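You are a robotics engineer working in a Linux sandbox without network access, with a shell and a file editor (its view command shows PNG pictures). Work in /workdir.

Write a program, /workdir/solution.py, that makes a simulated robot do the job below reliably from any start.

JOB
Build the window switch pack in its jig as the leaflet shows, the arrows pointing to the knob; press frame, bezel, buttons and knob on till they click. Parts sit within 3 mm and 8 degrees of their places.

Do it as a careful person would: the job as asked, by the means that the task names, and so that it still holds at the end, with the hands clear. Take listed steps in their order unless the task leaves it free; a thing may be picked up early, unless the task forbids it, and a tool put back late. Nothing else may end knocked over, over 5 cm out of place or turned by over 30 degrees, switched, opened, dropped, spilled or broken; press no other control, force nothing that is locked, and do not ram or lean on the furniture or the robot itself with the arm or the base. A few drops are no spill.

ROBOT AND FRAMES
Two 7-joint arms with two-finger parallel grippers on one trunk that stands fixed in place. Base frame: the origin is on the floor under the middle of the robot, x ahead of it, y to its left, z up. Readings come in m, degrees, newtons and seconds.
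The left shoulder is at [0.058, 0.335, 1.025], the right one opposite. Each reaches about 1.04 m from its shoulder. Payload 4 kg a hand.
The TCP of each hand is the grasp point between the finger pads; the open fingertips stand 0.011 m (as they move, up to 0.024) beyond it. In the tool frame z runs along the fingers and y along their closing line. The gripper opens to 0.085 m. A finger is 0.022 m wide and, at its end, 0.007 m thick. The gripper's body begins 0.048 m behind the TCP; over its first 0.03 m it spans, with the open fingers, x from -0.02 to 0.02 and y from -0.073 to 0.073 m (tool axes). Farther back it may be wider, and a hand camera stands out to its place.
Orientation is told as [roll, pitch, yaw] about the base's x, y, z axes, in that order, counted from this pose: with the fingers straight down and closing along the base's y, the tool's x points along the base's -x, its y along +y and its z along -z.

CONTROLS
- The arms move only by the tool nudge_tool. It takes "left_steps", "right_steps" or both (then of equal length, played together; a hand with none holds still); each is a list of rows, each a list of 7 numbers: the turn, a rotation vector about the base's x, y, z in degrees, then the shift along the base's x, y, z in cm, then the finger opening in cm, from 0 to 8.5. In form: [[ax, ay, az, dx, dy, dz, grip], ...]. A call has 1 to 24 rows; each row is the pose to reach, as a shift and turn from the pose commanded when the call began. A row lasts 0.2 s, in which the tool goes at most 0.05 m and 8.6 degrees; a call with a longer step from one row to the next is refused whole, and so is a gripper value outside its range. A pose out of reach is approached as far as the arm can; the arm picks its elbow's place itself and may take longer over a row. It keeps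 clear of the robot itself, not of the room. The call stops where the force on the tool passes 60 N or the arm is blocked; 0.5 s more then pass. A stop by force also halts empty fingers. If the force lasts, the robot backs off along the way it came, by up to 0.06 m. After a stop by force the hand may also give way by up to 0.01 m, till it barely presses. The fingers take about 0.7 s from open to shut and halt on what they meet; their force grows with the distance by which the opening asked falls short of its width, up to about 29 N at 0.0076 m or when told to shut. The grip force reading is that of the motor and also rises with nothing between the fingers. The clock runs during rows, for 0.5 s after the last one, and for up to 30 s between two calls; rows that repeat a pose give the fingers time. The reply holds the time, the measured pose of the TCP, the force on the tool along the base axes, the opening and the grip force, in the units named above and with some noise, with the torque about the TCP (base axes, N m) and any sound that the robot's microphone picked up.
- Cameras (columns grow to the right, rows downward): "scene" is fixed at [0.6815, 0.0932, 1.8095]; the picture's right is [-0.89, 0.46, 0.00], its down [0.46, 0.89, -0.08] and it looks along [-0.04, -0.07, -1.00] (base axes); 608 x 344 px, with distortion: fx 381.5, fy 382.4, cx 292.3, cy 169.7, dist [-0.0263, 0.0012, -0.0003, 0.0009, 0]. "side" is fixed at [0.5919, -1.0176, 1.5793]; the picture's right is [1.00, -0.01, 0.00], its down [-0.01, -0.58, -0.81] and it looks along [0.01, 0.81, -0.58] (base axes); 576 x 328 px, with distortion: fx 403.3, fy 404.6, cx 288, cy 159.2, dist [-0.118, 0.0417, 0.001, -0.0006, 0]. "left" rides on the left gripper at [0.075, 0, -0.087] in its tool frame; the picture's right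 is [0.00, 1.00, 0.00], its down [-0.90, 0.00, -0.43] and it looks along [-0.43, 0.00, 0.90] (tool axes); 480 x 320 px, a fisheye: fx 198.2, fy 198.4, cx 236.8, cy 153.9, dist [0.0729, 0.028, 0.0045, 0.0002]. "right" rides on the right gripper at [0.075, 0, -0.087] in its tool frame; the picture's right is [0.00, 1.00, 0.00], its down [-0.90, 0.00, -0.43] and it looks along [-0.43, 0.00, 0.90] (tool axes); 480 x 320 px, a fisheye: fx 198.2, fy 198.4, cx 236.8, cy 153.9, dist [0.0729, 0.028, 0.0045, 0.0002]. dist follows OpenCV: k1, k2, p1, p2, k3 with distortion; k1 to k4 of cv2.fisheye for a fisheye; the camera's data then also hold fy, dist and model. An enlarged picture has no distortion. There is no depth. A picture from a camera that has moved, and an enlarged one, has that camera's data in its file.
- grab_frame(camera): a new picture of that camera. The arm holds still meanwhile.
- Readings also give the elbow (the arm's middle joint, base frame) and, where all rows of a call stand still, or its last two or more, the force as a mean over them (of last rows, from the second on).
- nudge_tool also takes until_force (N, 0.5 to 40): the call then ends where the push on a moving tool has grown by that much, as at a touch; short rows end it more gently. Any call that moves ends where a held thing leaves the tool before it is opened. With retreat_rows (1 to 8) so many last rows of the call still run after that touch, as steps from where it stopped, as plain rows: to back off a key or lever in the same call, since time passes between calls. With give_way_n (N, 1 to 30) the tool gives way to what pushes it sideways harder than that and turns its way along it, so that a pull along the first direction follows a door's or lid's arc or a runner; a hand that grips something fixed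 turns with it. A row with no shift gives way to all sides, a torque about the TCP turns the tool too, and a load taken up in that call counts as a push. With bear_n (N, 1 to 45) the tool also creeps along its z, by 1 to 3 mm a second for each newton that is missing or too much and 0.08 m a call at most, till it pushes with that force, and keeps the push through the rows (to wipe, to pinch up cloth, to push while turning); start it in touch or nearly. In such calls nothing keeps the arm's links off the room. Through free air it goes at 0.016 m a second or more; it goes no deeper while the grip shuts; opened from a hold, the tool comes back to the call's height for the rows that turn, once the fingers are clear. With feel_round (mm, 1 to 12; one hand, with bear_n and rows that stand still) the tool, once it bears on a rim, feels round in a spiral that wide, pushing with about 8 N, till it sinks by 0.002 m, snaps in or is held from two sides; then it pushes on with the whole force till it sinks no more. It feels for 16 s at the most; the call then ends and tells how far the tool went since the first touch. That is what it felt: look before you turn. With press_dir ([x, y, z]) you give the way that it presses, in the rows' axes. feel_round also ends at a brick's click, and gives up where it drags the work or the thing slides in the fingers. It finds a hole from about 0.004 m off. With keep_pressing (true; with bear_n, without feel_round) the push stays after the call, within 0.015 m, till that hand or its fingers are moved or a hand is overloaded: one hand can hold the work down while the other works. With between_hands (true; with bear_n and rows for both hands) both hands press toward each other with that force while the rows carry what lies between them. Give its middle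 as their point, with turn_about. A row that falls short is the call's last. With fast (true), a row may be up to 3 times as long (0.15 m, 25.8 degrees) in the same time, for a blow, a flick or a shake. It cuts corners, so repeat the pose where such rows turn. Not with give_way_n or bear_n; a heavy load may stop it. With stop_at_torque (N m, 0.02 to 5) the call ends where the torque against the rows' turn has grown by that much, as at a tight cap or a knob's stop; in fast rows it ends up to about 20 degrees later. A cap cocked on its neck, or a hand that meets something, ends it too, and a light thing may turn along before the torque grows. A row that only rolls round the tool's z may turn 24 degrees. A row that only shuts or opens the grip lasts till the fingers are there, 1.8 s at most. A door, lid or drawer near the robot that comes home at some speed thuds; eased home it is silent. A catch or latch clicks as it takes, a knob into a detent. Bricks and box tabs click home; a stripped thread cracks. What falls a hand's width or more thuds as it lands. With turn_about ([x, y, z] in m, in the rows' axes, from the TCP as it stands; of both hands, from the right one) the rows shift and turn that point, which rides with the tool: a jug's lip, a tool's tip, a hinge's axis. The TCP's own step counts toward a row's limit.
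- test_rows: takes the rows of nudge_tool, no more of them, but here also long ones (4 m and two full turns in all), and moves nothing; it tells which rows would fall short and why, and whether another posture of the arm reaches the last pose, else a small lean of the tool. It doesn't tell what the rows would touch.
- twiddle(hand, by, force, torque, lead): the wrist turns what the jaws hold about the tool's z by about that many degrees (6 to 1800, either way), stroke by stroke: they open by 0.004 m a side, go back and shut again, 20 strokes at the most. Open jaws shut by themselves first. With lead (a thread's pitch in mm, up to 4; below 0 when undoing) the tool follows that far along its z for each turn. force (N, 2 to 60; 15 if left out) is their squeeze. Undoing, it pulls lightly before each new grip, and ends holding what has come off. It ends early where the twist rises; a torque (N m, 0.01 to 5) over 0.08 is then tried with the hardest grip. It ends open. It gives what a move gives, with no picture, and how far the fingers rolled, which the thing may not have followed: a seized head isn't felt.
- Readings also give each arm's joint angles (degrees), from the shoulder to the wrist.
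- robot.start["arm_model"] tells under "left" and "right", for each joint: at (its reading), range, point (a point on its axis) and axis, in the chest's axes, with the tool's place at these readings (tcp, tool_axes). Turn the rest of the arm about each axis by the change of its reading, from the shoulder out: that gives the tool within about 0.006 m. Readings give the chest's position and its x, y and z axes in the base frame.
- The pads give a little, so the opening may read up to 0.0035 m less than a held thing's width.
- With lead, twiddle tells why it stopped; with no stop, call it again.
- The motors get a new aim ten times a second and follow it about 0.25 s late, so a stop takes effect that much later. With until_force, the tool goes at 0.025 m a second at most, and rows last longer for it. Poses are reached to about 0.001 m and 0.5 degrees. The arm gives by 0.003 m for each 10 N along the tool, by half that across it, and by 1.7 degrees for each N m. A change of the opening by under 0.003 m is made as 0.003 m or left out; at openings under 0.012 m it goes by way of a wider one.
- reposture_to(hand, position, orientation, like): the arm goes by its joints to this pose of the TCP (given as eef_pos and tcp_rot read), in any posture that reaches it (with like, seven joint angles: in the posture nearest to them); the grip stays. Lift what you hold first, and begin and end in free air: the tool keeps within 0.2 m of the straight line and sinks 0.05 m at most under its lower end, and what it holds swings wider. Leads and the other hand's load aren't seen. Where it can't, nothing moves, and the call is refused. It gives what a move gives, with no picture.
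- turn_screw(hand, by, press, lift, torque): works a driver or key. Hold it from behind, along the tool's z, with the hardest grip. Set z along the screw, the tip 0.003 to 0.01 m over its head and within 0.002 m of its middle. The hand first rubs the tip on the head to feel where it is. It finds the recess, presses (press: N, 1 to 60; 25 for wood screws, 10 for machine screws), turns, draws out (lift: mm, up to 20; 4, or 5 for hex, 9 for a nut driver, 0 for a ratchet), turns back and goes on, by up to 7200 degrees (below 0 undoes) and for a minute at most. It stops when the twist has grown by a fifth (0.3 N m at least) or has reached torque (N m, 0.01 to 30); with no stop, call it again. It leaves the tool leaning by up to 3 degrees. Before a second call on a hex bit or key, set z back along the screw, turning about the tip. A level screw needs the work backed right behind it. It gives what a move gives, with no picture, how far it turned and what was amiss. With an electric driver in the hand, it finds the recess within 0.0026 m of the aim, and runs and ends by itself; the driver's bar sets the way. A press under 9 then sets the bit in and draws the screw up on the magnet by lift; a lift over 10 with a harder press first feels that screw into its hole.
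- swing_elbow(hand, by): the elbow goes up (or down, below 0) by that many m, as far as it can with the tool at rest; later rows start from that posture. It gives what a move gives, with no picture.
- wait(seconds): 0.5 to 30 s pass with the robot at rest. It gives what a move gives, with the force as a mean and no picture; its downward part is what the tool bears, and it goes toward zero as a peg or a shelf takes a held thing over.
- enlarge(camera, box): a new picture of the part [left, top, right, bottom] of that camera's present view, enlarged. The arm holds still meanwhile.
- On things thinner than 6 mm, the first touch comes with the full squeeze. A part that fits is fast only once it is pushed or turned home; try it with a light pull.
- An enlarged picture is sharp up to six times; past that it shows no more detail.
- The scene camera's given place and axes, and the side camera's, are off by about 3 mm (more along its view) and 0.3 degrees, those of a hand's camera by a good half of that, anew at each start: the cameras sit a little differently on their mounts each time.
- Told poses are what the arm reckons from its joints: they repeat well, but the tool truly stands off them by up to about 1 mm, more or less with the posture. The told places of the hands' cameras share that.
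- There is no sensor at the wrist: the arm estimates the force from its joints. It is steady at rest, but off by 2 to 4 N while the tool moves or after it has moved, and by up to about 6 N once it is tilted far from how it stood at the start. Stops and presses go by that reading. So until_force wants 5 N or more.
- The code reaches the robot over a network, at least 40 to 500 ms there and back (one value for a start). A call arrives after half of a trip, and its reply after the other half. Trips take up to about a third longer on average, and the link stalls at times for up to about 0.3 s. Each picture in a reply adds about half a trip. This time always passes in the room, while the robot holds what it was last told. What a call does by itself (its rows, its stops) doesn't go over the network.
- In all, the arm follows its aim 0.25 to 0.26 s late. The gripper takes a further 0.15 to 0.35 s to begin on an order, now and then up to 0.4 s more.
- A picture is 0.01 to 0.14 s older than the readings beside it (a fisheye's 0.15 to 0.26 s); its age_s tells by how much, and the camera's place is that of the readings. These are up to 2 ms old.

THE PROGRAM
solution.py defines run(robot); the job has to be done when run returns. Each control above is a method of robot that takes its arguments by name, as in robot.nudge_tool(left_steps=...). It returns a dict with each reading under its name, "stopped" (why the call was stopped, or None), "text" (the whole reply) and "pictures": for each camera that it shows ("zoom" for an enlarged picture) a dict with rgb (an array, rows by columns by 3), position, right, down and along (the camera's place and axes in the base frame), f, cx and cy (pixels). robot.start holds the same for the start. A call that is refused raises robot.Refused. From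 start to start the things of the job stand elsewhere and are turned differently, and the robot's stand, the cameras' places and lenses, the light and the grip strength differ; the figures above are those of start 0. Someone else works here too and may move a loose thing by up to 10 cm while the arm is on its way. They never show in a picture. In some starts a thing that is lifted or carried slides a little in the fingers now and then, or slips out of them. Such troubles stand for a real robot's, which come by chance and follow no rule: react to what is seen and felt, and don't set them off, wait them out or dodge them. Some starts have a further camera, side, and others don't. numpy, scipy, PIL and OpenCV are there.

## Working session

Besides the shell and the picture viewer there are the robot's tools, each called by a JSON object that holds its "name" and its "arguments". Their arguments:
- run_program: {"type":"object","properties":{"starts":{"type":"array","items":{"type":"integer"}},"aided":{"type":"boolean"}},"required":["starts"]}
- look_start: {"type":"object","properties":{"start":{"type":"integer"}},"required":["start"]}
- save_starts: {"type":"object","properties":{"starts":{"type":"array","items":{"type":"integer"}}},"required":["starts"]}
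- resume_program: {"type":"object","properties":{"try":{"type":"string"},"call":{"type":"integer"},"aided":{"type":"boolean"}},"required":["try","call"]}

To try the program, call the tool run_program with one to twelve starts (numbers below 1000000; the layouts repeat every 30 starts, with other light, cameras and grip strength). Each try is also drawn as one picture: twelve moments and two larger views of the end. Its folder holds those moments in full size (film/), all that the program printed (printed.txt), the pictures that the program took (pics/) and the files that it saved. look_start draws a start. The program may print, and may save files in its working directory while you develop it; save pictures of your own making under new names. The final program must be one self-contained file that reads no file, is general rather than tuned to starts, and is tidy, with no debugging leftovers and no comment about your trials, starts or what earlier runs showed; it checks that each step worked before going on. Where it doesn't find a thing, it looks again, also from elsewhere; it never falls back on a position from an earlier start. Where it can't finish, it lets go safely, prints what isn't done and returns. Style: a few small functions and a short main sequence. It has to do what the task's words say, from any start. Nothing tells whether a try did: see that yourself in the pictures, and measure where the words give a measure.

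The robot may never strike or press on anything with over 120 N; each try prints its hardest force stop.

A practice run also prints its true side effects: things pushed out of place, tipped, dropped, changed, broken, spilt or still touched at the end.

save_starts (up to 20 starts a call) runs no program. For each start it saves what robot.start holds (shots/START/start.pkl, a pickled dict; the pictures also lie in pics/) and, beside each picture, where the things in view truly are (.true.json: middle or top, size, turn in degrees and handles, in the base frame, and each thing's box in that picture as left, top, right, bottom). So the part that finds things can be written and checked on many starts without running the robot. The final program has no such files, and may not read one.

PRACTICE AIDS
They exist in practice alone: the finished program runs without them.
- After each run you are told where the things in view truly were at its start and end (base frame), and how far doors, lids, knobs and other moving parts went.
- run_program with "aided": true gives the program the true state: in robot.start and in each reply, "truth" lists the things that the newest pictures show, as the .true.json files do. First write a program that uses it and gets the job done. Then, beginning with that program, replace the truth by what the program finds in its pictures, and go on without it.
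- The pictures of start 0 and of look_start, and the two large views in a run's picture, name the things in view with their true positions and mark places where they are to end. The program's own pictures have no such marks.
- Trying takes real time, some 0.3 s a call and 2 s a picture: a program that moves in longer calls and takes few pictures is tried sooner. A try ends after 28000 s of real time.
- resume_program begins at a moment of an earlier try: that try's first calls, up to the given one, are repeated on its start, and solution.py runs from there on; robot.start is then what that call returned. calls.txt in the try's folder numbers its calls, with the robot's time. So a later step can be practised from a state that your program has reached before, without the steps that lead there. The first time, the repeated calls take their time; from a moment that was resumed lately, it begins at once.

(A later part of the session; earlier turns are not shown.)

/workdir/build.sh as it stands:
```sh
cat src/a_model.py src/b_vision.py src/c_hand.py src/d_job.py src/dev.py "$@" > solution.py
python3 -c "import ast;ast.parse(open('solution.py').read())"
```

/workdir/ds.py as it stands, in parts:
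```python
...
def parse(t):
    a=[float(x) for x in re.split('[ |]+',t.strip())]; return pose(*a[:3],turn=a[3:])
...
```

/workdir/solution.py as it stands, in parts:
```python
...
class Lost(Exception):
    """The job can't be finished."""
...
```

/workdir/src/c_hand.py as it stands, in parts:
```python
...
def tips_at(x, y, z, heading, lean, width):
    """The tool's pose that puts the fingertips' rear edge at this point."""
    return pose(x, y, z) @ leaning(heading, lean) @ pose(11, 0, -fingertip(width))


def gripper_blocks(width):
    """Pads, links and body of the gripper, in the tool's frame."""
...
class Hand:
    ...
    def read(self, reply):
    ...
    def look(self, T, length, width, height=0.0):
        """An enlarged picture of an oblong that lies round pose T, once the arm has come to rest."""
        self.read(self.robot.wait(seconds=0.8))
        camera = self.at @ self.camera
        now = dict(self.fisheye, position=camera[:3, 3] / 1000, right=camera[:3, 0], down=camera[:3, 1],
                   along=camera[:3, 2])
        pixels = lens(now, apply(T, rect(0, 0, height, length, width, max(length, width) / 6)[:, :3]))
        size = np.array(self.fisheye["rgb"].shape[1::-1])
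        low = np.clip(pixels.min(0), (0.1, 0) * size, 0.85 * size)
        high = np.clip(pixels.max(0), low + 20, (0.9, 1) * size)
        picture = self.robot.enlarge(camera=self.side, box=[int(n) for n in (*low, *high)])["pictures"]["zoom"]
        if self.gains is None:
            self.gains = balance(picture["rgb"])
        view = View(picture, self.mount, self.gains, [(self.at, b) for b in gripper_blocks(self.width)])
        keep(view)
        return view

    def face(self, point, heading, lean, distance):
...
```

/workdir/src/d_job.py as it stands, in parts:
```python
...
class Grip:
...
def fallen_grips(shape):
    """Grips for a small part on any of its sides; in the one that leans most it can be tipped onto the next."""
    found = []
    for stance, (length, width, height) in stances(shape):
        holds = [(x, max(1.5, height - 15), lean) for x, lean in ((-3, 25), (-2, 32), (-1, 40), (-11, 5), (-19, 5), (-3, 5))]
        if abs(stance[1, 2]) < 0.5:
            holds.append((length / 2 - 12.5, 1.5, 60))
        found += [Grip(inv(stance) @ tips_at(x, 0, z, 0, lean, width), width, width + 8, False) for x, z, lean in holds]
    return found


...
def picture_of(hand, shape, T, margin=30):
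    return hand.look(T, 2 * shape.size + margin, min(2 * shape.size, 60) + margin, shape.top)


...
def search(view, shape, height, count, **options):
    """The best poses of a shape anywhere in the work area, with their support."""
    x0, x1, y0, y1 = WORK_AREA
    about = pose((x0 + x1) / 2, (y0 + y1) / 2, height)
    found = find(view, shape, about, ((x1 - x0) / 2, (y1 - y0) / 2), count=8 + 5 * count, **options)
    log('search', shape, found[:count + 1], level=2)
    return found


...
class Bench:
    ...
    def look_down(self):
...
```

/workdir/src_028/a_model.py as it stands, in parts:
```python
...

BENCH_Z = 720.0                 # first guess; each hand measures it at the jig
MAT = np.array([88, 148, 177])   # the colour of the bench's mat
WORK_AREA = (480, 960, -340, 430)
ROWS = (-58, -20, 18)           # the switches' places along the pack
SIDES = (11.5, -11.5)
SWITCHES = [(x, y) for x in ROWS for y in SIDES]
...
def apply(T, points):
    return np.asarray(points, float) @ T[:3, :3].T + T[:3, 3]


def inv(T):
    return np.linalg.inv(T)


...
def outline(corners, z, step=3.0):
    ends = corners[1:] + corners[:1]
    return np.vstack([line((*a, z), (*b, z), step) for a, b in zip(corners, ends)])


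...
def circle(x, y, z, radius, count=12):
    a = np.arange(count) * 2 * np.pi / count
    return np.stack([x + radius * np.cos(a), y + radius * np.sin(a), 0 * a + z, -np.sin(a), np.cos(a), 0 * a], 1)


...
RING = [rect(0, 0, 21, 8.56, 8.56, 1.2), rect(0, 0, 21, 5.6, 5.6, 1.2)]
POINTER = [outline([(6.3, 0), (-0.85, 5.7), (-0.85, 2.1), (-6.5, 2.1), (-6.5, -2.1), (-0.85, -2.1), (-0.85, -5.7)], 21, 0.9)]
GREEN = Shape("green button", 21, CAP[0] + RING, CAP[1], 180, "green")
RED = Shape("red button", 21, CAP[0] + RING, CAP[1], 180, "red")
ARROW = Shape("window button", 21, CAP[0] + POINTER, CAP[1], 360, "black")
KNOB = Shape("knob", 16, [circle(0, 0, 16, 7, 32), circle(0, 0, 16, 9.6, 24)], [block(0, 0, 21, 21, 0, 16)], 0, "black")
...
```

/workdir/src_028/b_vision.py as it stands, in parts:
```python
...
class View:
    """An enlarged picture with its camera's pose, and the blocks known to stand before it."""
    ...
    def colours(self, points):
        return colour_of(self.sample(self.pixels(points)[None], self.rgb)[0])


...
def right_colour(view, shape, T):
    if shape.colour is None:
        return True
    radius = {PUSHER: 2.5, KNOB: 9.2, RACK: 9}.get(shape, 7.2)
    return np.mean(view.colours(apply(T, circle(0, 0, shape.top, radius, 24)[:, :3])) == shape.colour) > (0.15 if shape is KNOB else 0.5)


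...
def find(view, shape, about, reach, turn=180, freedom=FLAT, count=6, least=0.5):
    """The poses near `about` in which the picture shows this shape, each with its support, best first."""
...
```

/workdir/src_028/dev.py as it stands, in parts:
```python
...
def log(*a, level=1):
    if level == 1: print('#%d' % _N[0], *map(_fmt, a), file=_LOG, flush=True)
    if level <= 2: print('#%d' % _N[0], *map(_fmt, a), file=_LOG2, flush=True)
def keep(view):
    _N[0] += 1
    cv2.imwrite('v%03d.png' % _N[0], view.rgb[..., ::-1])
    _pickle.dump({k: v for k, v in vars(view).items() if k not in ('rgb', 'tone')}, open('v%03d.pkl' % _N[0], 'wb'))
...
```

```bash
cd /workdir && sed -n 330,615p src/d_job.py
```

```text
def tidied(shape, T, floor):
    """The pose without the fit's small errors of tilt and height, and with a round part's y level."""
    T = max(alike(shape, T), key=lambda same: round(same[2, 2], 3))
    if not shape.repeat:
        T = T @ pose(yaw=np.degrees(np.arctan2(T[2, 1], T[2, 0])))
    rising = T[2, :3] * (abs(T[2, :3]) == abs(T[2, :3]).max())
    tilt = np.cross(rising, T[2, :3])
    if np.linalg.norm(tilt) * shape.size < 1.5:
        T = nudged(T, (0, 0, 0, *np.degrees(tilt)), shape.top / 2)
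    low = apply(T, BODIES[shape].hull if shape.small else [(0, 0, 0)])[:, 2].min() - floor
    return up(T, -low) if low < 2.5 else T


def suspects(bench, shape):
    """The places that are worth a closer look for a missing part, as one view after another shows them."""
    checked = []
    for view in bench.lookouts():
        standing = [T for T, _ in search(view, shape, bench.floor + shape.rest, 6, least=0.7) if not bench.taken(T)]
        places = standing[:1] + (blots if shape.small else outlines)(bench, view, shape)
        fresh = (T for T in places if all(apart(T, other) > 15 for other in checked))
        for rough in islice(fresh, 6 if view is bench.view else 2):
            checked.append(rough)
            yield rough


def hunt(bench, shape):
    """Looks for a part that isn't where it was, and adds it to the loose parts."""
    best, at = 0, None
    for rough in suspects(bench, shape):
        best, at = max((best, at), examine(bench, shape, rough), key=lambda result: result[0])
        if best > 0.8:
            break
    if best > 0.65:
        bench.loose.append(Part(shape, at))


def landings(bench, ways, spots, sides):
    """Pairs of a way and a pose in which it can set its part down on a spot, on one of these sides; easiest first."""
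    for spot in spots:
        pairs = [(way, spot @ side) for way, side in product(ways, sides)]
        for way, T in sorted(pairs, key=lambda pair: pair[0].cost + pair[0].hand.strain(pair[1] @ pair[0].grip.tool)):
            if bench.gap(way.hand, way.part, way.grip, T) > 1.5:
                yield way, T


def stopovers(bench, part, step):
    """The landings that bring a part nearer to going into the pack, the most useful first."""
    shape, ways = part.shape, bench.ways(part, part.at)
    spots = list(islice(bench.free_spots(part), 10 if shape.small else 400))
    standing = [pose(yaw=yaw) for yaw in range(0, 360, 30 if shape.small else shape.repeat)]
    yield from ((way, T) for way, T in landings(bench, ways, spots, standing) if bench.direct(part, T, step))
    if not upright(part.at) or covers(Part(JIG, bench.jig), part.at):
        yield from landings(bench, ways, spots, standing)
    if shape.small:
        lying = [turn @ stance for turn in standing for stance, _ in stances(shape) if stance[0, 2] > 0.5]
        for way, T in islice(landings(bench, ways, spots, lying), 60):
            if any(landings(bench, bench.ways(part, T), spots[:3], standing)):
                yield way, T
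        yield from landings(bench, ways, spots, [turn @ pose(z=shape.top, turn=(180, 0, 0)) for turn in standing])


def clearings(bench, part):
    """The landings that take one of the nearest small parts out of this part's way."""
    others = [other for other in bench.loose if other is not part and other.shape.small and upright(other.at)]
    for other in sorted(others, key=lambda other: apart(other.at, part.at)):
        if apart(other.at, part.at) < part.shape.size + 40:
            spots = islice((T for T in bench.free_spots(other) if apart(T, part.at) > part.shape.size + 70), 10)
            yield from landings(bench, bench.ways(other, other.at), spots, [pose(), pose(yaw=180)])


# ---------------------------------------------------------------- handling

def sight(bench, blocks=()):
    """The jig's pose as the working hand sees it from where it is."""
    pack = bench.pack()
    view = picture_of(bench.hand, pack, bench.jig, 10)
    view.blocks += blocks
    jig, share = fit(view, pack, bench.jig, (3, 3, 2, 0.05, 0.05, 1), (8, 6, 4, 3, 2, 1.5), 40)
    log('sight', bench.hand.side, inv(bench.jig) @ jig, share)
    if share < 0.5:
        raise Trouble("the pack doesn't look as it should")
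    return jig


def locate(hand, shape, about, turn, freedom, least=0.6, reach=12):
    """The part's pose near `about` in a close picture, or None.

    The long parts look much the same one switch further on, so they are sought that far too.
    """
    found = find(picture_of(hand, shape, about, 40), shape, about, reach if shape.small else (50, 25), turn, freedom, 10, least)
    log('locate', shape, hand.side, [(inv(about) @ T, s) for T, s in found[:2]])
    return min(alike(shape, found[0][0]), key=lambda T: angle(about, T)) if found else None


def pick(bench, way):
    """Looks closely at the part and takes it up, unless it has moved; tells whether it did."""
    hand, part, grip, at = bench.use(way.hand), way.part, way.grip, way.at
    hand.opening = grip.opening
    hand.travel(up(at @ grip.tool, 40 if part.shape.small else 70))
    bench.forget(part)
    part.at = at
    if upright(at) and lean_of(at @ grip.tool) > 0:
        at = part.at = locate(hand, part.shape, at, 180 if part.shape.small else 20, FLAT)
        if at is None:
            raise Trouble(f"the {part.shape.name} is no longer where it was")
        if apart(way.at, at) > 6 or angle(way.at, at) > 8:
            bench.loose.append(part)
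            return False
    goal = at @ grip.tool
    hand.tried.append(goal)
    hand.go(up(goal, 24))
    hand.move(goal, 4, until_force=8)
    log('down', goal, lean_of(goal), hand.at[:3, 3] - goal[:3, 3], hand.stretch(goal), hand.force)
    if hand.at[2, 3] > goal[2, 3] + 2.5:
        raise Trouble(f"the fingers don't get down beside the {part.shape.name}")
    hand.jaws(grip.width - (7 if part.shape is KEYPAD else 9))
    log('grip', grip.width, hand.width, hand.reply[hand.side + '_grasp_force'])
    if part.shape is not KEYPAD and abs(hand.width - grip.width) > 2.5:
        raise Trouble(f"the jaws don't hold the {part.shape.name}")
    hand.load, bench.held = inv(hand.at) @ at, part
    hand.go(up(hand.told, 25), 8)
    return True


def check_load(hand, shape):
    """Measures how the part sits in the fingers now."""
    squeeze = hand.width / 40 if shape is KEYPAD else 1     # the keypad gives in the grip
    seen = replace(shape, edges=shape.edges * (1, squeeze, 1, 1, 1, 1), colour=None, repeat=shape.repeat and 360)
    about = hand.at @ hand.load
    at = locate(hand, seen, about, 6, (3, 3, 0.5, 0.3, 0.3, 3) if shape.small else LOOSE, 0.5, 6)
    if at is None or apart(at, about) > 8:
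        raise Trouble(f"the {shape.name} doesn't sit in the hand as it should")
    hand.load = inv(hand.at) @ at


def let_go(hand, opening):
    hand.jaws(opening)
    hand.load = None
    hand.go(up(hand.told, 30), 10)


def insert(way, step, goal):
    """Carries the part over its seat, lowers it till it bears and lets it go; feels round the seat if need be."""
    hand = way.hand
    for x, y, force in ((0, 0, 7), (0, 0, 12), (-1.3, 0, 10), (1.3, 0, 10), (0, -1.3, 10), (0, 1.3, 10)):
        aim = goal @ pose(x, y)
        hand.travel(up(aim, step.entry + 12) @ inv(hand.load))
        check_load(hand, step.shape)
        hand.go(up(aim, step.entry + 3) @ inv(hand.load))
        hand.move(up(aim, -12) @ inv(hand.load), 2, until_force=force)
        log('put', inv(goal) @ hand.at @ hand.load, hand.force, bool(hand.reply['stopped']))
        if (hand.at @ hand.load)[2, 3] < goal[2, 3] + step.engaged:
            return let_go(hand, way.grip.opening)
    raise Trouble(f"the {step.shape.name} doesn't go in")


def set_down(hand, tool):
    """Lowers the load toward this pose of the tool till it bears, and lets it go."""
    hand.travel(up(tool, 25))
    hand.move(up(tool, -4), 2, until_force=6)
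    log('set down', tool, lean_of(tool), hand.at[:3, 3] - tool[:3, 3], hand.force, hand.width)
    let_go(hand, hand.width + 10)


def shift(bench, part, step):
    """Moves a part that can't go straight into the pack to a free spot, or else a neighbour that is in the way."""
    bench.look_down()
    for way, landing in islice(chain(stopovers(bench, part, step), clearings(bench, part)), 1):
        log('shift', way.part.shape, way.hand.side, way.at, way.at[2, :3], landing, landing[2, :3])
        if pick(bench, way):
            set_down(way.hand, landing @ way.grip.tool)
            tipped = not (upright(landing) and upright(way.at))
            share, at = examine(bench, way.part.shape, landing) if tipped else (1, landing)
            if share > 0.65:
                bench.loose.append(Part(way.part.shape, at))
        return
    bench.forget(part)
    raise Trouble(f"there is no way to get at the {part.shape.name}")


def bring(bench, step):
    """Fetches the step's part and sets it on its seat."""
    for _ in range(6):
        if bench.missing(step.shape):
            hunt(bench, step.shape)
        parts = bench.parts(step.shape)
        parts = [part for part in parts if covers(Part(JIG, bench.jig), part.at)] or parts
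        if not parts:
            raise Lost(f"the {step.shape.name} is not to be found")
        ways = [way for part in parts for way in bench.direct(part, part.at, step)]
        if not ways:
            shift(bench, parts[0], step)
            continue
        way = min(ways, key=lambda way: way.cost)
        bench.use(way.hand).opening = way.grip.opening
        way.hand.travel(up(bench.jig @ step.seat @ way.grip.tool, 70))
        goal = sight(bench, placed(step.shape, way.at)) @ step.seat
        if pick(bench, way):
            return insert(way, step, goal)
    raise Trouble(f"the {step.shape.name} can't be fetched")


def seated(bench, step):
    """The part's pose if it sits on its seat, else None."""
    shape, about = step.shape, bench.jig @ step.seat
    bench.hand.face(apply(about, (0, -8, shape.top)), yaw_of(about) + 90, 25, 170 if shape.small else 200)
    goal = sight(bench, placed(shape, about)) @ step.seat
    at = locate(bench.hand, shape, goal, 6, (3, 3, 3, 0.1, 0.1, 3) if shape.small else LOOSE)
    if at is not None and apart(at, goal) < 2.2 and -3 < at[2, 3] - goal[2, 3] < 5 and angle(at, goal) < 5:
        return at
    return None


def press(hand, shape, at):
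    """Presses on a part with the shut fingertips till it clicks."""
    touch = at @ tips_at(0, 0, shape.top, 90, 25, 0)
    hand.jaws(0)
    hand.travel(up(touch, 15))
    hand.go(up(touch, 3))
    idle, push = hand.force, np.zeros(3)
    while not hand.clicked and push[2] < 36 and hand.at[2, 3] > touch[2, 3] - 7:
        if hand.move(pose(*0.3 * push[:2], -5) @ hand.told, 2.5):
            break
        push = hand.force - idle
        log('press', inv(at) @ hand.at @ inv(touch) @ at, push, level=2)
    log('pressed', inv(at) @ hand.at @ inv(touch) @ at, push, hand.told[:3, 3] - touch[:3, 3])
    hand.go(up(touch, 15), 8)
    if not hand.clicked:
        raise Trouble(f"the {shape.name} doesn't click")


def back_off(bench):
    """Frees the hand after a mishap: what it still holds goes back to where it came from."""
    hand = bench.hand
    if hand.load is not None:
        set_down(hand, bench.held.at @ inv(hand.load))
        bench.loose.append(bench.held)
    elif hand.told[2, 3] < SAFE_Z:
        let_go(hand, hand.width + 8)


def install(bench, step):
    """Fits one part, starting over after any mishap."""
    for hand in bench.hands:
        hand.clicked = False
    for attempt in range(10):
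        log('==', STEPS.index(step), step.shape)
        try:
            at = None
            if attempt:
                back_off(bench)
                at = seated(bench, step)
            if at is None:
                bring(bench, step)
                at = seated(bench, step)
            if at is None:
                raise Trouble(f"the {step.shape.name} doesn't sit in its place")
            if step.clicks and not any(hand.clicked for hand in bench.hands):
                press(bench.hand, step.shape, at)
            return bench.done.append(step)
        except (Trouble, bench.robot.Refused) as trouble:
            log('TROUBLE', trouble)
            last = trouble
    raise Lost(last)


def run(robot):
    bench = Bench(robot)
    try:
        for hand in bench.hands:
            hand.unwind()
            hand.park()
        bench.find_jig()
        bench.survey()
        for step in STEPS:
            install(bench, step)
    except (Lost, Trouble, robot.Refused) as reason:
        print(f"Not done: {', '.join(step.shape.name for step in STEPS if step not in bench.done)} ({reason})")
        for _ in range(2):
            with suppress(Trouble, robot.Refused):
                back_off(bench)
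    with suppress(Trouble, robot.Refused):
        bench.hand.park()
    log('END', len(bench.done))
    bench.look_down()
```

```bash
cd /workdir && cp -r src src_031 && cp solution.py sol_031_dev.py && python3 - <<'EOF'
import re
def sub(path, old, new):
    s = open(path).read()
    assert s.count(old) == 1, (path, old, s.count(old))
    open(path, 'w').write(s.replace(old, new))

sub('src/a_model.py', '''BENCH_Z = 720.0                 # first guess; each hand measures it at the jig
MAT = np.array([88, 148, 177])   # the colour of the bench's mat
WORK_AREA = (480, 960, -340, 430)
ROWS = (-58, -20, 18)           # the switches' places along the pack
''', '''BENCH_Z = 720.0                     # first guess; each hand measures it at the jig
MAT = np.array([88, 148, 177])      # the colour of the bench's mat
WORK_AREA = (480, 960, -340, 430)   # from and to in x, then in y
ROWS = (-58, -20, 18)               # the switches' places along the pack
''')
sub('src/a_model.py', '''POINTER = [outline([(6.3, 0), (-0.85, 5.7), (-0.85, 2.1), (-6.5, 2.1), (-6.5, -2.1), (-0.85, -2.1), (-0.85, -5.7)], 21, 0.9)]
''', '''POINTER = [outline([(6.3, 0), (-0.85, 5.7), (-0.85, 2.1), (-6.5, 2.1),
                    (-6.5, -2.1), (-0.85, -2.1), (-0.85, -5.7)], 21, 0.9)]
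''')
sub('src/b_vision.py', '''    return np.mean(view.colours(apply(T, circle(0, 0, shape.top, radius, 24)[:, :3])) == shape.colour) > (0.15 if shape is KNOB else 0.5)
''', '''    colours = view.colours(apply(T, circle(0, 0, shape.top, radius, 24)[:, :3]))
    return np.mean(colours == shape.colour) > (0.15 if shape is KNOB else 0.5)
''')
sub('src/d_job.py', '''        holds = [(x, max(1.5, height - 15), lean) for x, lean in ((-3, 25), (-2, 32), (-1, 40), (-11, 5), (-19, 5), (-3, 5))]
''', '''        low = max(1.5, height - 15)
        holds = [(x, low, lean) for x, lean in ((-3, 25), (-2, 32), (-1, 40), (-11, 5), (-19, 5), (-3, 5))]
''')
sub('src/d_job.py', '''        found += [Grip(inv(stance) @ tips_at(x, 0, z, 0, lean, width), width, width + 8, False) for x, z, lean in holds]
''', '''        found += [Grip(inv(stance) @ tips_at(x, 0, z, 0, lean, width), width, width + 8, False)
                  for x, z, lean in holds]
''')
sub('src/d_job.py', '''    found = find(picture_of(hand, shape, about, 40), shape, about, reach if shape.small else (50, 25), turn, freedom, 10, least)
''', '''    view = picture_of(hand, shape, about, 40)
    found = find(view, shape, about, reach if shape.small else (50, 25), turn, freedom, 10, least)
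''')
sub('src/d_job.py', '''    found = find(view, shape, about, ((x1 - x0) / 2, (y1 - y0) / 2), count=8 + 5 * count, **options)
    log('search', shape, found[:count + 1], level=2)
    return found
''', '''    return find(view, shape, about, ((x1 - x0) / 2, (y1 - y0) / 2), count=8 + 5 * count, **options)
''')
sub('src/c_hand.py', '''        view = View(picture, self.mount, self.gains, [(self.at, b) for b in gripper_blocks(self.width)])
        keep(view)
        return view
''', '''        return kept(View(picture, self.mount, self.gains, [(self.at, b) for b in gripper_blocks(self.width)]))
''')
sub('src/d_job.py', '''    log('END', len(bench.done))
    bench.look_down()''', '''    log('END', len(bench.done), bench.look_down() and '')
''')
open('src/dev.py', 'a').write('\ndef kept(view):\n    keep(view)\n    return view\n')
EOF
cat > final.py <<'EOF'
"""Makes the final solution.py from src/: drops all logging."""
import ast, re
text = ''.join(open(f'src/{n}.py').read() for n in ('a_model', 'b_vision', 'c_hand', 'd_job'))
drop = set()
for node in ast.walk(ast.parse(text)):
    if isinstance(node, ast.Expr) and isinstance(node.value, ast.Call) and getattr(node.value.func, 'id', '') in ('log', 'keep'):
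        drop |= set(range(node.lineno, node.end_lineno + 1))
text = ''.join(l for i, l in enumerate(text.splitlines(True), 1) if i not in drop)
text = re.sub(r'return kept\((.*)\)\n', r'return \1\n', text)
text = re.sub(r'\n{4,}', '\n\n\n', text)
text = re.sub(r'([^\n])\n\n(# -----)', r'\1\n\n\n\2', text).rstrip() + '\n'
ast.parse(text)
open('solution.py', 'w').write(text)
EOF
python3 final.py && wc -l solution.py && awk 'length>120{print FILENAME": "FNR": "length}' solution.py; grep -n "log(\|keep(\|kept(\|sound(\|pickle\|open(" solution.py; python3 -m pyflakes solution.py 2>&1 | head; tail -25 solution.py
```

```text
1270 solution.py
python3.13: No module named pyflakes
            if step.clicks and not any(hand.clicked for hand in bench.hands):
                press(bench.hand, step.shape, at)
            return bench.done.append(step)
        except (Trouble, bench.robot.Refused) as trouble:
            last = trouble
    raise Lost(last)


def run(robot):
    bench = Bench(robot)
    try:
        for hand in bench.hands:
            hand.unwind()
            hand.park()
        bench.find_jig()
        bench.survey()
        for step in STEPS:
            install(bench, step)
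    except (Lost, Trouble, robot.Refused) as reason:
        print(f"Not done: {', '.join(step.shape.name for step in STEPS if step not in bench.done)} ({reason})")
        for _ in range(2):
            with suppress(Trouble, robot.Refused):
                back_off(bench)
    with suppress(Trouble, robot.Refused):
        bench.hand.park()
```

```bash
cd /workdir && python3 - <<'EOF'
import ast, collections
src = open('solution.py').read()
tree = ast.parse(src)
loads = collections.Counter()
for n in ast.walk(tree):
    if isinstance(n, ast.Name) and isinstance(n.ctx, ast.Load): loads[n.id] += 1
    if isinstance(n, ast.Attribute) and isinstance(n.ctx, ast.Load): loads[n.attr] += 1
for n in ast.walk(tree):
    if isinstance(n, (ast.FunctionDef, ast.ClassDef)) and not loads[n.name] and not n.name.startswith('__'): print('unused def', n.name)
    if isinstance(n, ast.Name) and isinstance(n.ctx, ast.Store) and not loads[n.id] and n.id != '_': print('unused var', n.id, n.lineno)
    if isinstance(n, ast.Attribute) and isinstance(n.ctx, ast.Store) and not loads[n.attr]: print('unused attr', n.attr, n.lineno)
    if isinstance(n, (ast.Import, ast.ImportFrom)):
        for a in n.names:
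            if not loads[(a.asname or a.name).split('.')[0]]: print('unused import', a.name)
for f in ast.walk(tree):
    if isinstance(f, ast.FunctionDef):
        l = {n.id for n in ast.walk(f) if isinstance(n, ast.Name) and isinstance(n.ctx, ast.Load)}
        s = {n.id for n in ast.walk(f) if isinstance(n, ast.Name) and isinstance(n.ctx, ast.Store)} | {a.arg for a in f.args.args}
        u = s - l - {'_', 'self'}
        if u: print('local unused', f.name, u)
print(sorted(((f.end_lineno - f.lineno + 1, f.name) for f in ast.walk(tree) if isinstance(f, ast.FunctionDef)), reverse=True)[:8])
EOF
grep -n "#" solution.py | grep -v "^[0-9]*:# ----" | cut -c1-170
```

```text
unused def run
[(33, 'candidates'), (27, 'adjust'), (26, 'pick'), (21, 'trace'), (21, 'install'), (21, 'examine'), (20, 'calibrate'), (20, 'bring')]
17:BENCH_Z = 720.0                     # first guess; each hand measures it at the jig
18:MAT = np.array([88, 148, 177])      # the colour of the bench's mat
19:WORK_AREA = (480, 960, -340, 430)   # from and to in x, then in y
20:ROWS = (-58, -20, 18)               # the switches' places along the pack
107:    top: float          # height of the face that carries most of its edges
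108:    edges: list         # visible edges, as points with directions
109:    solids: list        # blocks that hide other edges and stand in the fingers' way
110:    repeat: int = 360   # it looks the same again after this turn; 0 if it is round
112:    rest: float = 0.0   # height at which it is supplied, over the bench
113:    hull: np.ndarray = None     # corners that make up its silhouette, where that is to be matched too
162:# The small parts as they look from any side, once they have fallen over.
313:FLAT = (3, 3, 0.05, 0.02, 0.02, 5)      # freedom of a thing that stands at a known height
481:DOWN = np.diag([-1.0, 1, -1, 1])        # the tool at orientation [0, 0, 0]
482:WRIST = 309.5                           # from the TCP back to the wrist
483:ARM_REACH = 712                         # from shoulder to wrist, short of a stretched elbow
484:SAFE_Z = BENCH_Z + 125                  # height of the TCP on its way across the bench
545:        self.told = self.at             # the pose last commanded, from which the rows count
549:        self.load = None                # the held part's pose in the tool's frame
550:        self.tried = []                 # the poses in which it has reached for parts
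551:        self.mount = np.eye(4)          # where the camera truly sits, from where it is said to
552:        self.gains = None               # the camera's colour balance
628:            if abs(yaw_of(goal) - yaw_of(self.at)) > 150:      # the wrist can't go round the back
680:    seat: np.ndarray    # the part's place in the jig's frame
681:    entry: float        # height over its seat at which it begins to engage
682:    engaged: float      # height over its seat from which it can be let go
705:    tool: np.ndarray    # the tool's pose in the part's frame
708:    fits: bool          # whether the part goes into the pack in this grip
762:    at: np.ndarray      # the part's pose, or one in which it looks the same
830:        self.hand = self.hands[0]       # the one at work
832:        self.last_seen = {}             # for each shape, where a part of it was last known to lie
834:        self.held = None                # the part in the hand
1121:    squeeze = hand.width / 40 if shape is KEYPAD else 1     # the keypad gives in the grip
```

{"name": "run_program", "arguments": {"starts": [1020,1021]}}

```text
start 1020: the program ran to its end; ended at 1047 s after 640 calls; force stops 0; side effects: none; picture: runs/032_start1020/film.png
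truly, at the start (base frame, m): black base shell middle [0.816, 0.245, 0.734], turned -87.0 degrees; green circuit board middle [0.735, 0.226, 0.74], turned -100.0 degrees; grey keypad middle [0.656, 0.241, 0.737], turned -100.0 degrees; yellow pusher middle [0.577, 0.352, 0.736], turned -95.0 degrees; yellow pusher middle [0.574, 0.322, 0.736], turned -95.0 degrees; yellow pusher middle [0.572, 0.292, 0.736], turned -95.0 degrees; yellow pusher middle [0.569, 0.262, 0.736], turned -95.0 degrees; yellow pusher middle [0.567, 0.232, 0.736], turned -95.0 degrees; yellow pusher middle [0.565, 0.202, 0.736], turned -95.0 degrees; white guide frame middle [0.69, -0.187, 0.741], turned -109.0 degrees; silver bezel middle [0.792, -0.182, 0.726], turned -94.0 degrees; red lock button middle [0.536, -0.108, 0.73], turned -55.0 degrees; green unlock button middle [0.529, -0.181, 0.73], turned -93.0 degrees; black window button middle [0.657, 0.038, 0.73], turned -57.0 degrees; black window button middle [0.568, 0.092, 0.73], turned -48.0 degrees; black window button middle [0.591, -0.021, 0.73], turned -115.0 degrees
truly, at the end (base frame, m): black base shell middle [0.715, 0.038, 0.744], turned -90.0 degrees; green circuit board middle [0.715, 0.043, 0.752], turned -90.0 degrees; grey keypad middle [0.715, 0.064, 0.751], turned -90.0 degrees; yellow pusher middle [0.727, 0.103, 0.767], turned -98.0 degrees; white guide frame middle [0.715, 0.045, 0.761], turned -90.0 degrees; silver bezel middle [0.715, 0.045, 0.766], turned -90.0 degrees; red lock button middle [0.704, 0.103, 0.774], turned -90.0 degrees; green unlock button middle [0.727, 0.103, 0.774], turned -90.0 degrees; black window button middle [0.704, 0.027, 0.774], turned -90.0 degrees; black window button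 middle [0.727, 0.027, 0.774], turned -90.0 degrees; black window button middle [0.704, 0.065, 0.774], turned -90.0 degrees; black window button middle [0.727, 0.065, 0.774], turned -90.0 degrees; round mirror knob middle [0.715, -0.011, 0.78], turned -87.0 degrees; red plug middle [0.555, -0.372, 0.726], turned 0.0 degrees; red test lead middle [0.578, -0.489, 0.722]; red plug middle [0.601, -0.372, 0.726], turned 0.0 degrees

start 1021: the program ran to its end; ended at 1081 s after 727 calls; force stops 0; side effects: none; picture: runs/032_start1021/film.png
truly, at the start (base frame, m): black base shell middle [0.86, 0.155, 0.734], turned -81.0 degrees; green circuit board middle [0.747, 0.243, 0.74], turned -93.0 degrees; grey keypad middle [0.668, 0.248, 0.737], turned -93.0 degrees; yellow pusher middle [0.563, 0.264, 0.736], turned -89.0 degrees; yellow pusher middle [0.564, 0.234, 0.736], turned -89.0 degrees; yellow pusher middle [0.565, 0.204, 0.736], turned -89.0 degrees; yellow pusher middle [0.566, 0.174, 0.736], turned -89.0 degrees; yellow pusher middle [0.566, 0.144, 0.736], turned -89.0 degrees; yellow pusher middle [0.567, 0.114, 0.736], turned -89.0 degrees; white guide frame middle [0.703, -0.19, 0.741], turned -95.0 degrees; silver bezel middle [0.847, -0.18, 0.726], turned -92.0 degrees; red lock button middle [0.648, -0.073, 0.73], turned -57.0 degrees; green unlock button middle [0.631, -0.143, 0.73], turned -135.0 degrees; black window button middle [0.611, 0.084, 0.73], turned -79.0 degrees; black window button middle [0.691, -0.079, 0.73], turned -91.0 degrees; black window button middle [0.59, -0.036, 0.73], turned -125.0 degrees
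truly, at the end (base frame, m): black base shell middle [0.715, 0.038, 0.744], turned -90.0 degrees; green circuit board middle [0.715, 0.044, 0.752], turned -90.0 degrees; grey keypad middle [0.716, 0.065, 0.751], turned -90.0 degrees; white guide frame middle [0.715, 0.045, 0.761], turned -90.0 degrees; silver bezel middle [0.715, 0.045, 0.766], turned -90.0 degrees; red lock button middle [0.704, 0.103, 0.774], turned -91.0 degrees; green unlock button middle [0.727, 0.103, 0.774], turned -90.0 degrees; black window button middle [0.727, 0.065, 0.774], turned -90.0 degrees; black window button middle [0.703, 0.027, 0.774], turned -90.0 degrees; black window button middle [0.726, 0.027, 0.774], turned -90.0 degrees; black window button middle [0.704, 0.065, 0.774], turned -90.0 degrees; round mirror knob middle [0.715, -0.011, 0.78], turned -94.0 degrees; red plug middle [0.555, -0.372, 0.726], turned 0.0 degrees; red test lead middle [0.578, -0.489, 0.722]; red plug middle [0.601, -0.372, 0.726], turned 0.0 degrees; pusher holder middle [0.565, 0.189, 0.726], turned -89.0 degrees
```

View /workdir/runs/032_start1020/film.png

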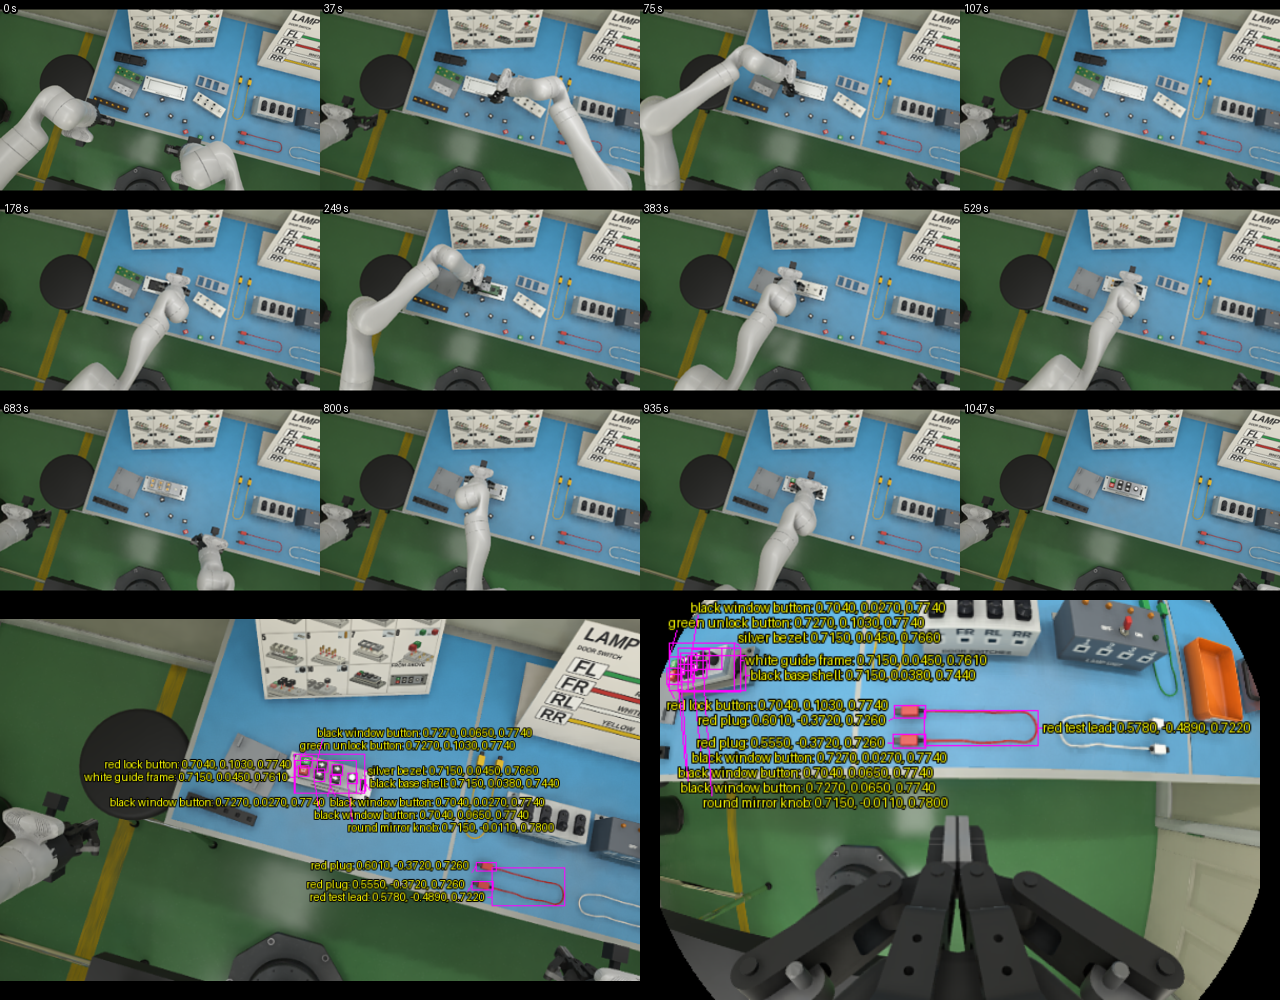

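```bash
cd /workdir && cp solution.py sol_final_032.py; ls runs/032_start1020 | head; cat runs/032_start1020/printed.txt | head; head -5 runs/032_start1020/calls.txt | cut -c1-250; grep -c "" runs/032_start1020/calls.txt; grep -i -o "snap\|thud\|left the tool" runs/032_start102*/calls.txt | sort | uniq -c
```

```text
calls.txt
film
film.png
pics
printed.txt
solution.py
1 6.0 s reposture_to
2 13.1 s reposture_to
3 13.4 s grab_frame
4 13.9 s enlarge
5 14.4 s enlarge
640
```

```bash
cd /workdir && python3 - <<'EOF'
p='src/d_job.py'
s=open(p).read()
old='''            log('TROUBLE', trouble)
            last = trouble
    raise Lost(last)
'''
new='''            log('TROUBLE', trouble)
            print(f"Mishap with the {step.shape.name}: {trouble}")
    raise Lost(f"the {step.shape.name} could not be fitted")
'''
assert s.count(old)==1
open(p,'w').write(s.replace(old,new))
EOF
python3 final.py && cp solution.py sol_final_033.py && diff sol_final_032.py solution.py
```

```text
1250,1251c1250,1251
<             last = trouble
<     raise Lost(last)
---
>             print(f"Mishap with the {step.shape.name}: {trouble}")
>     raise Lost(f"the {step.shape.name} could not be fitted")
```

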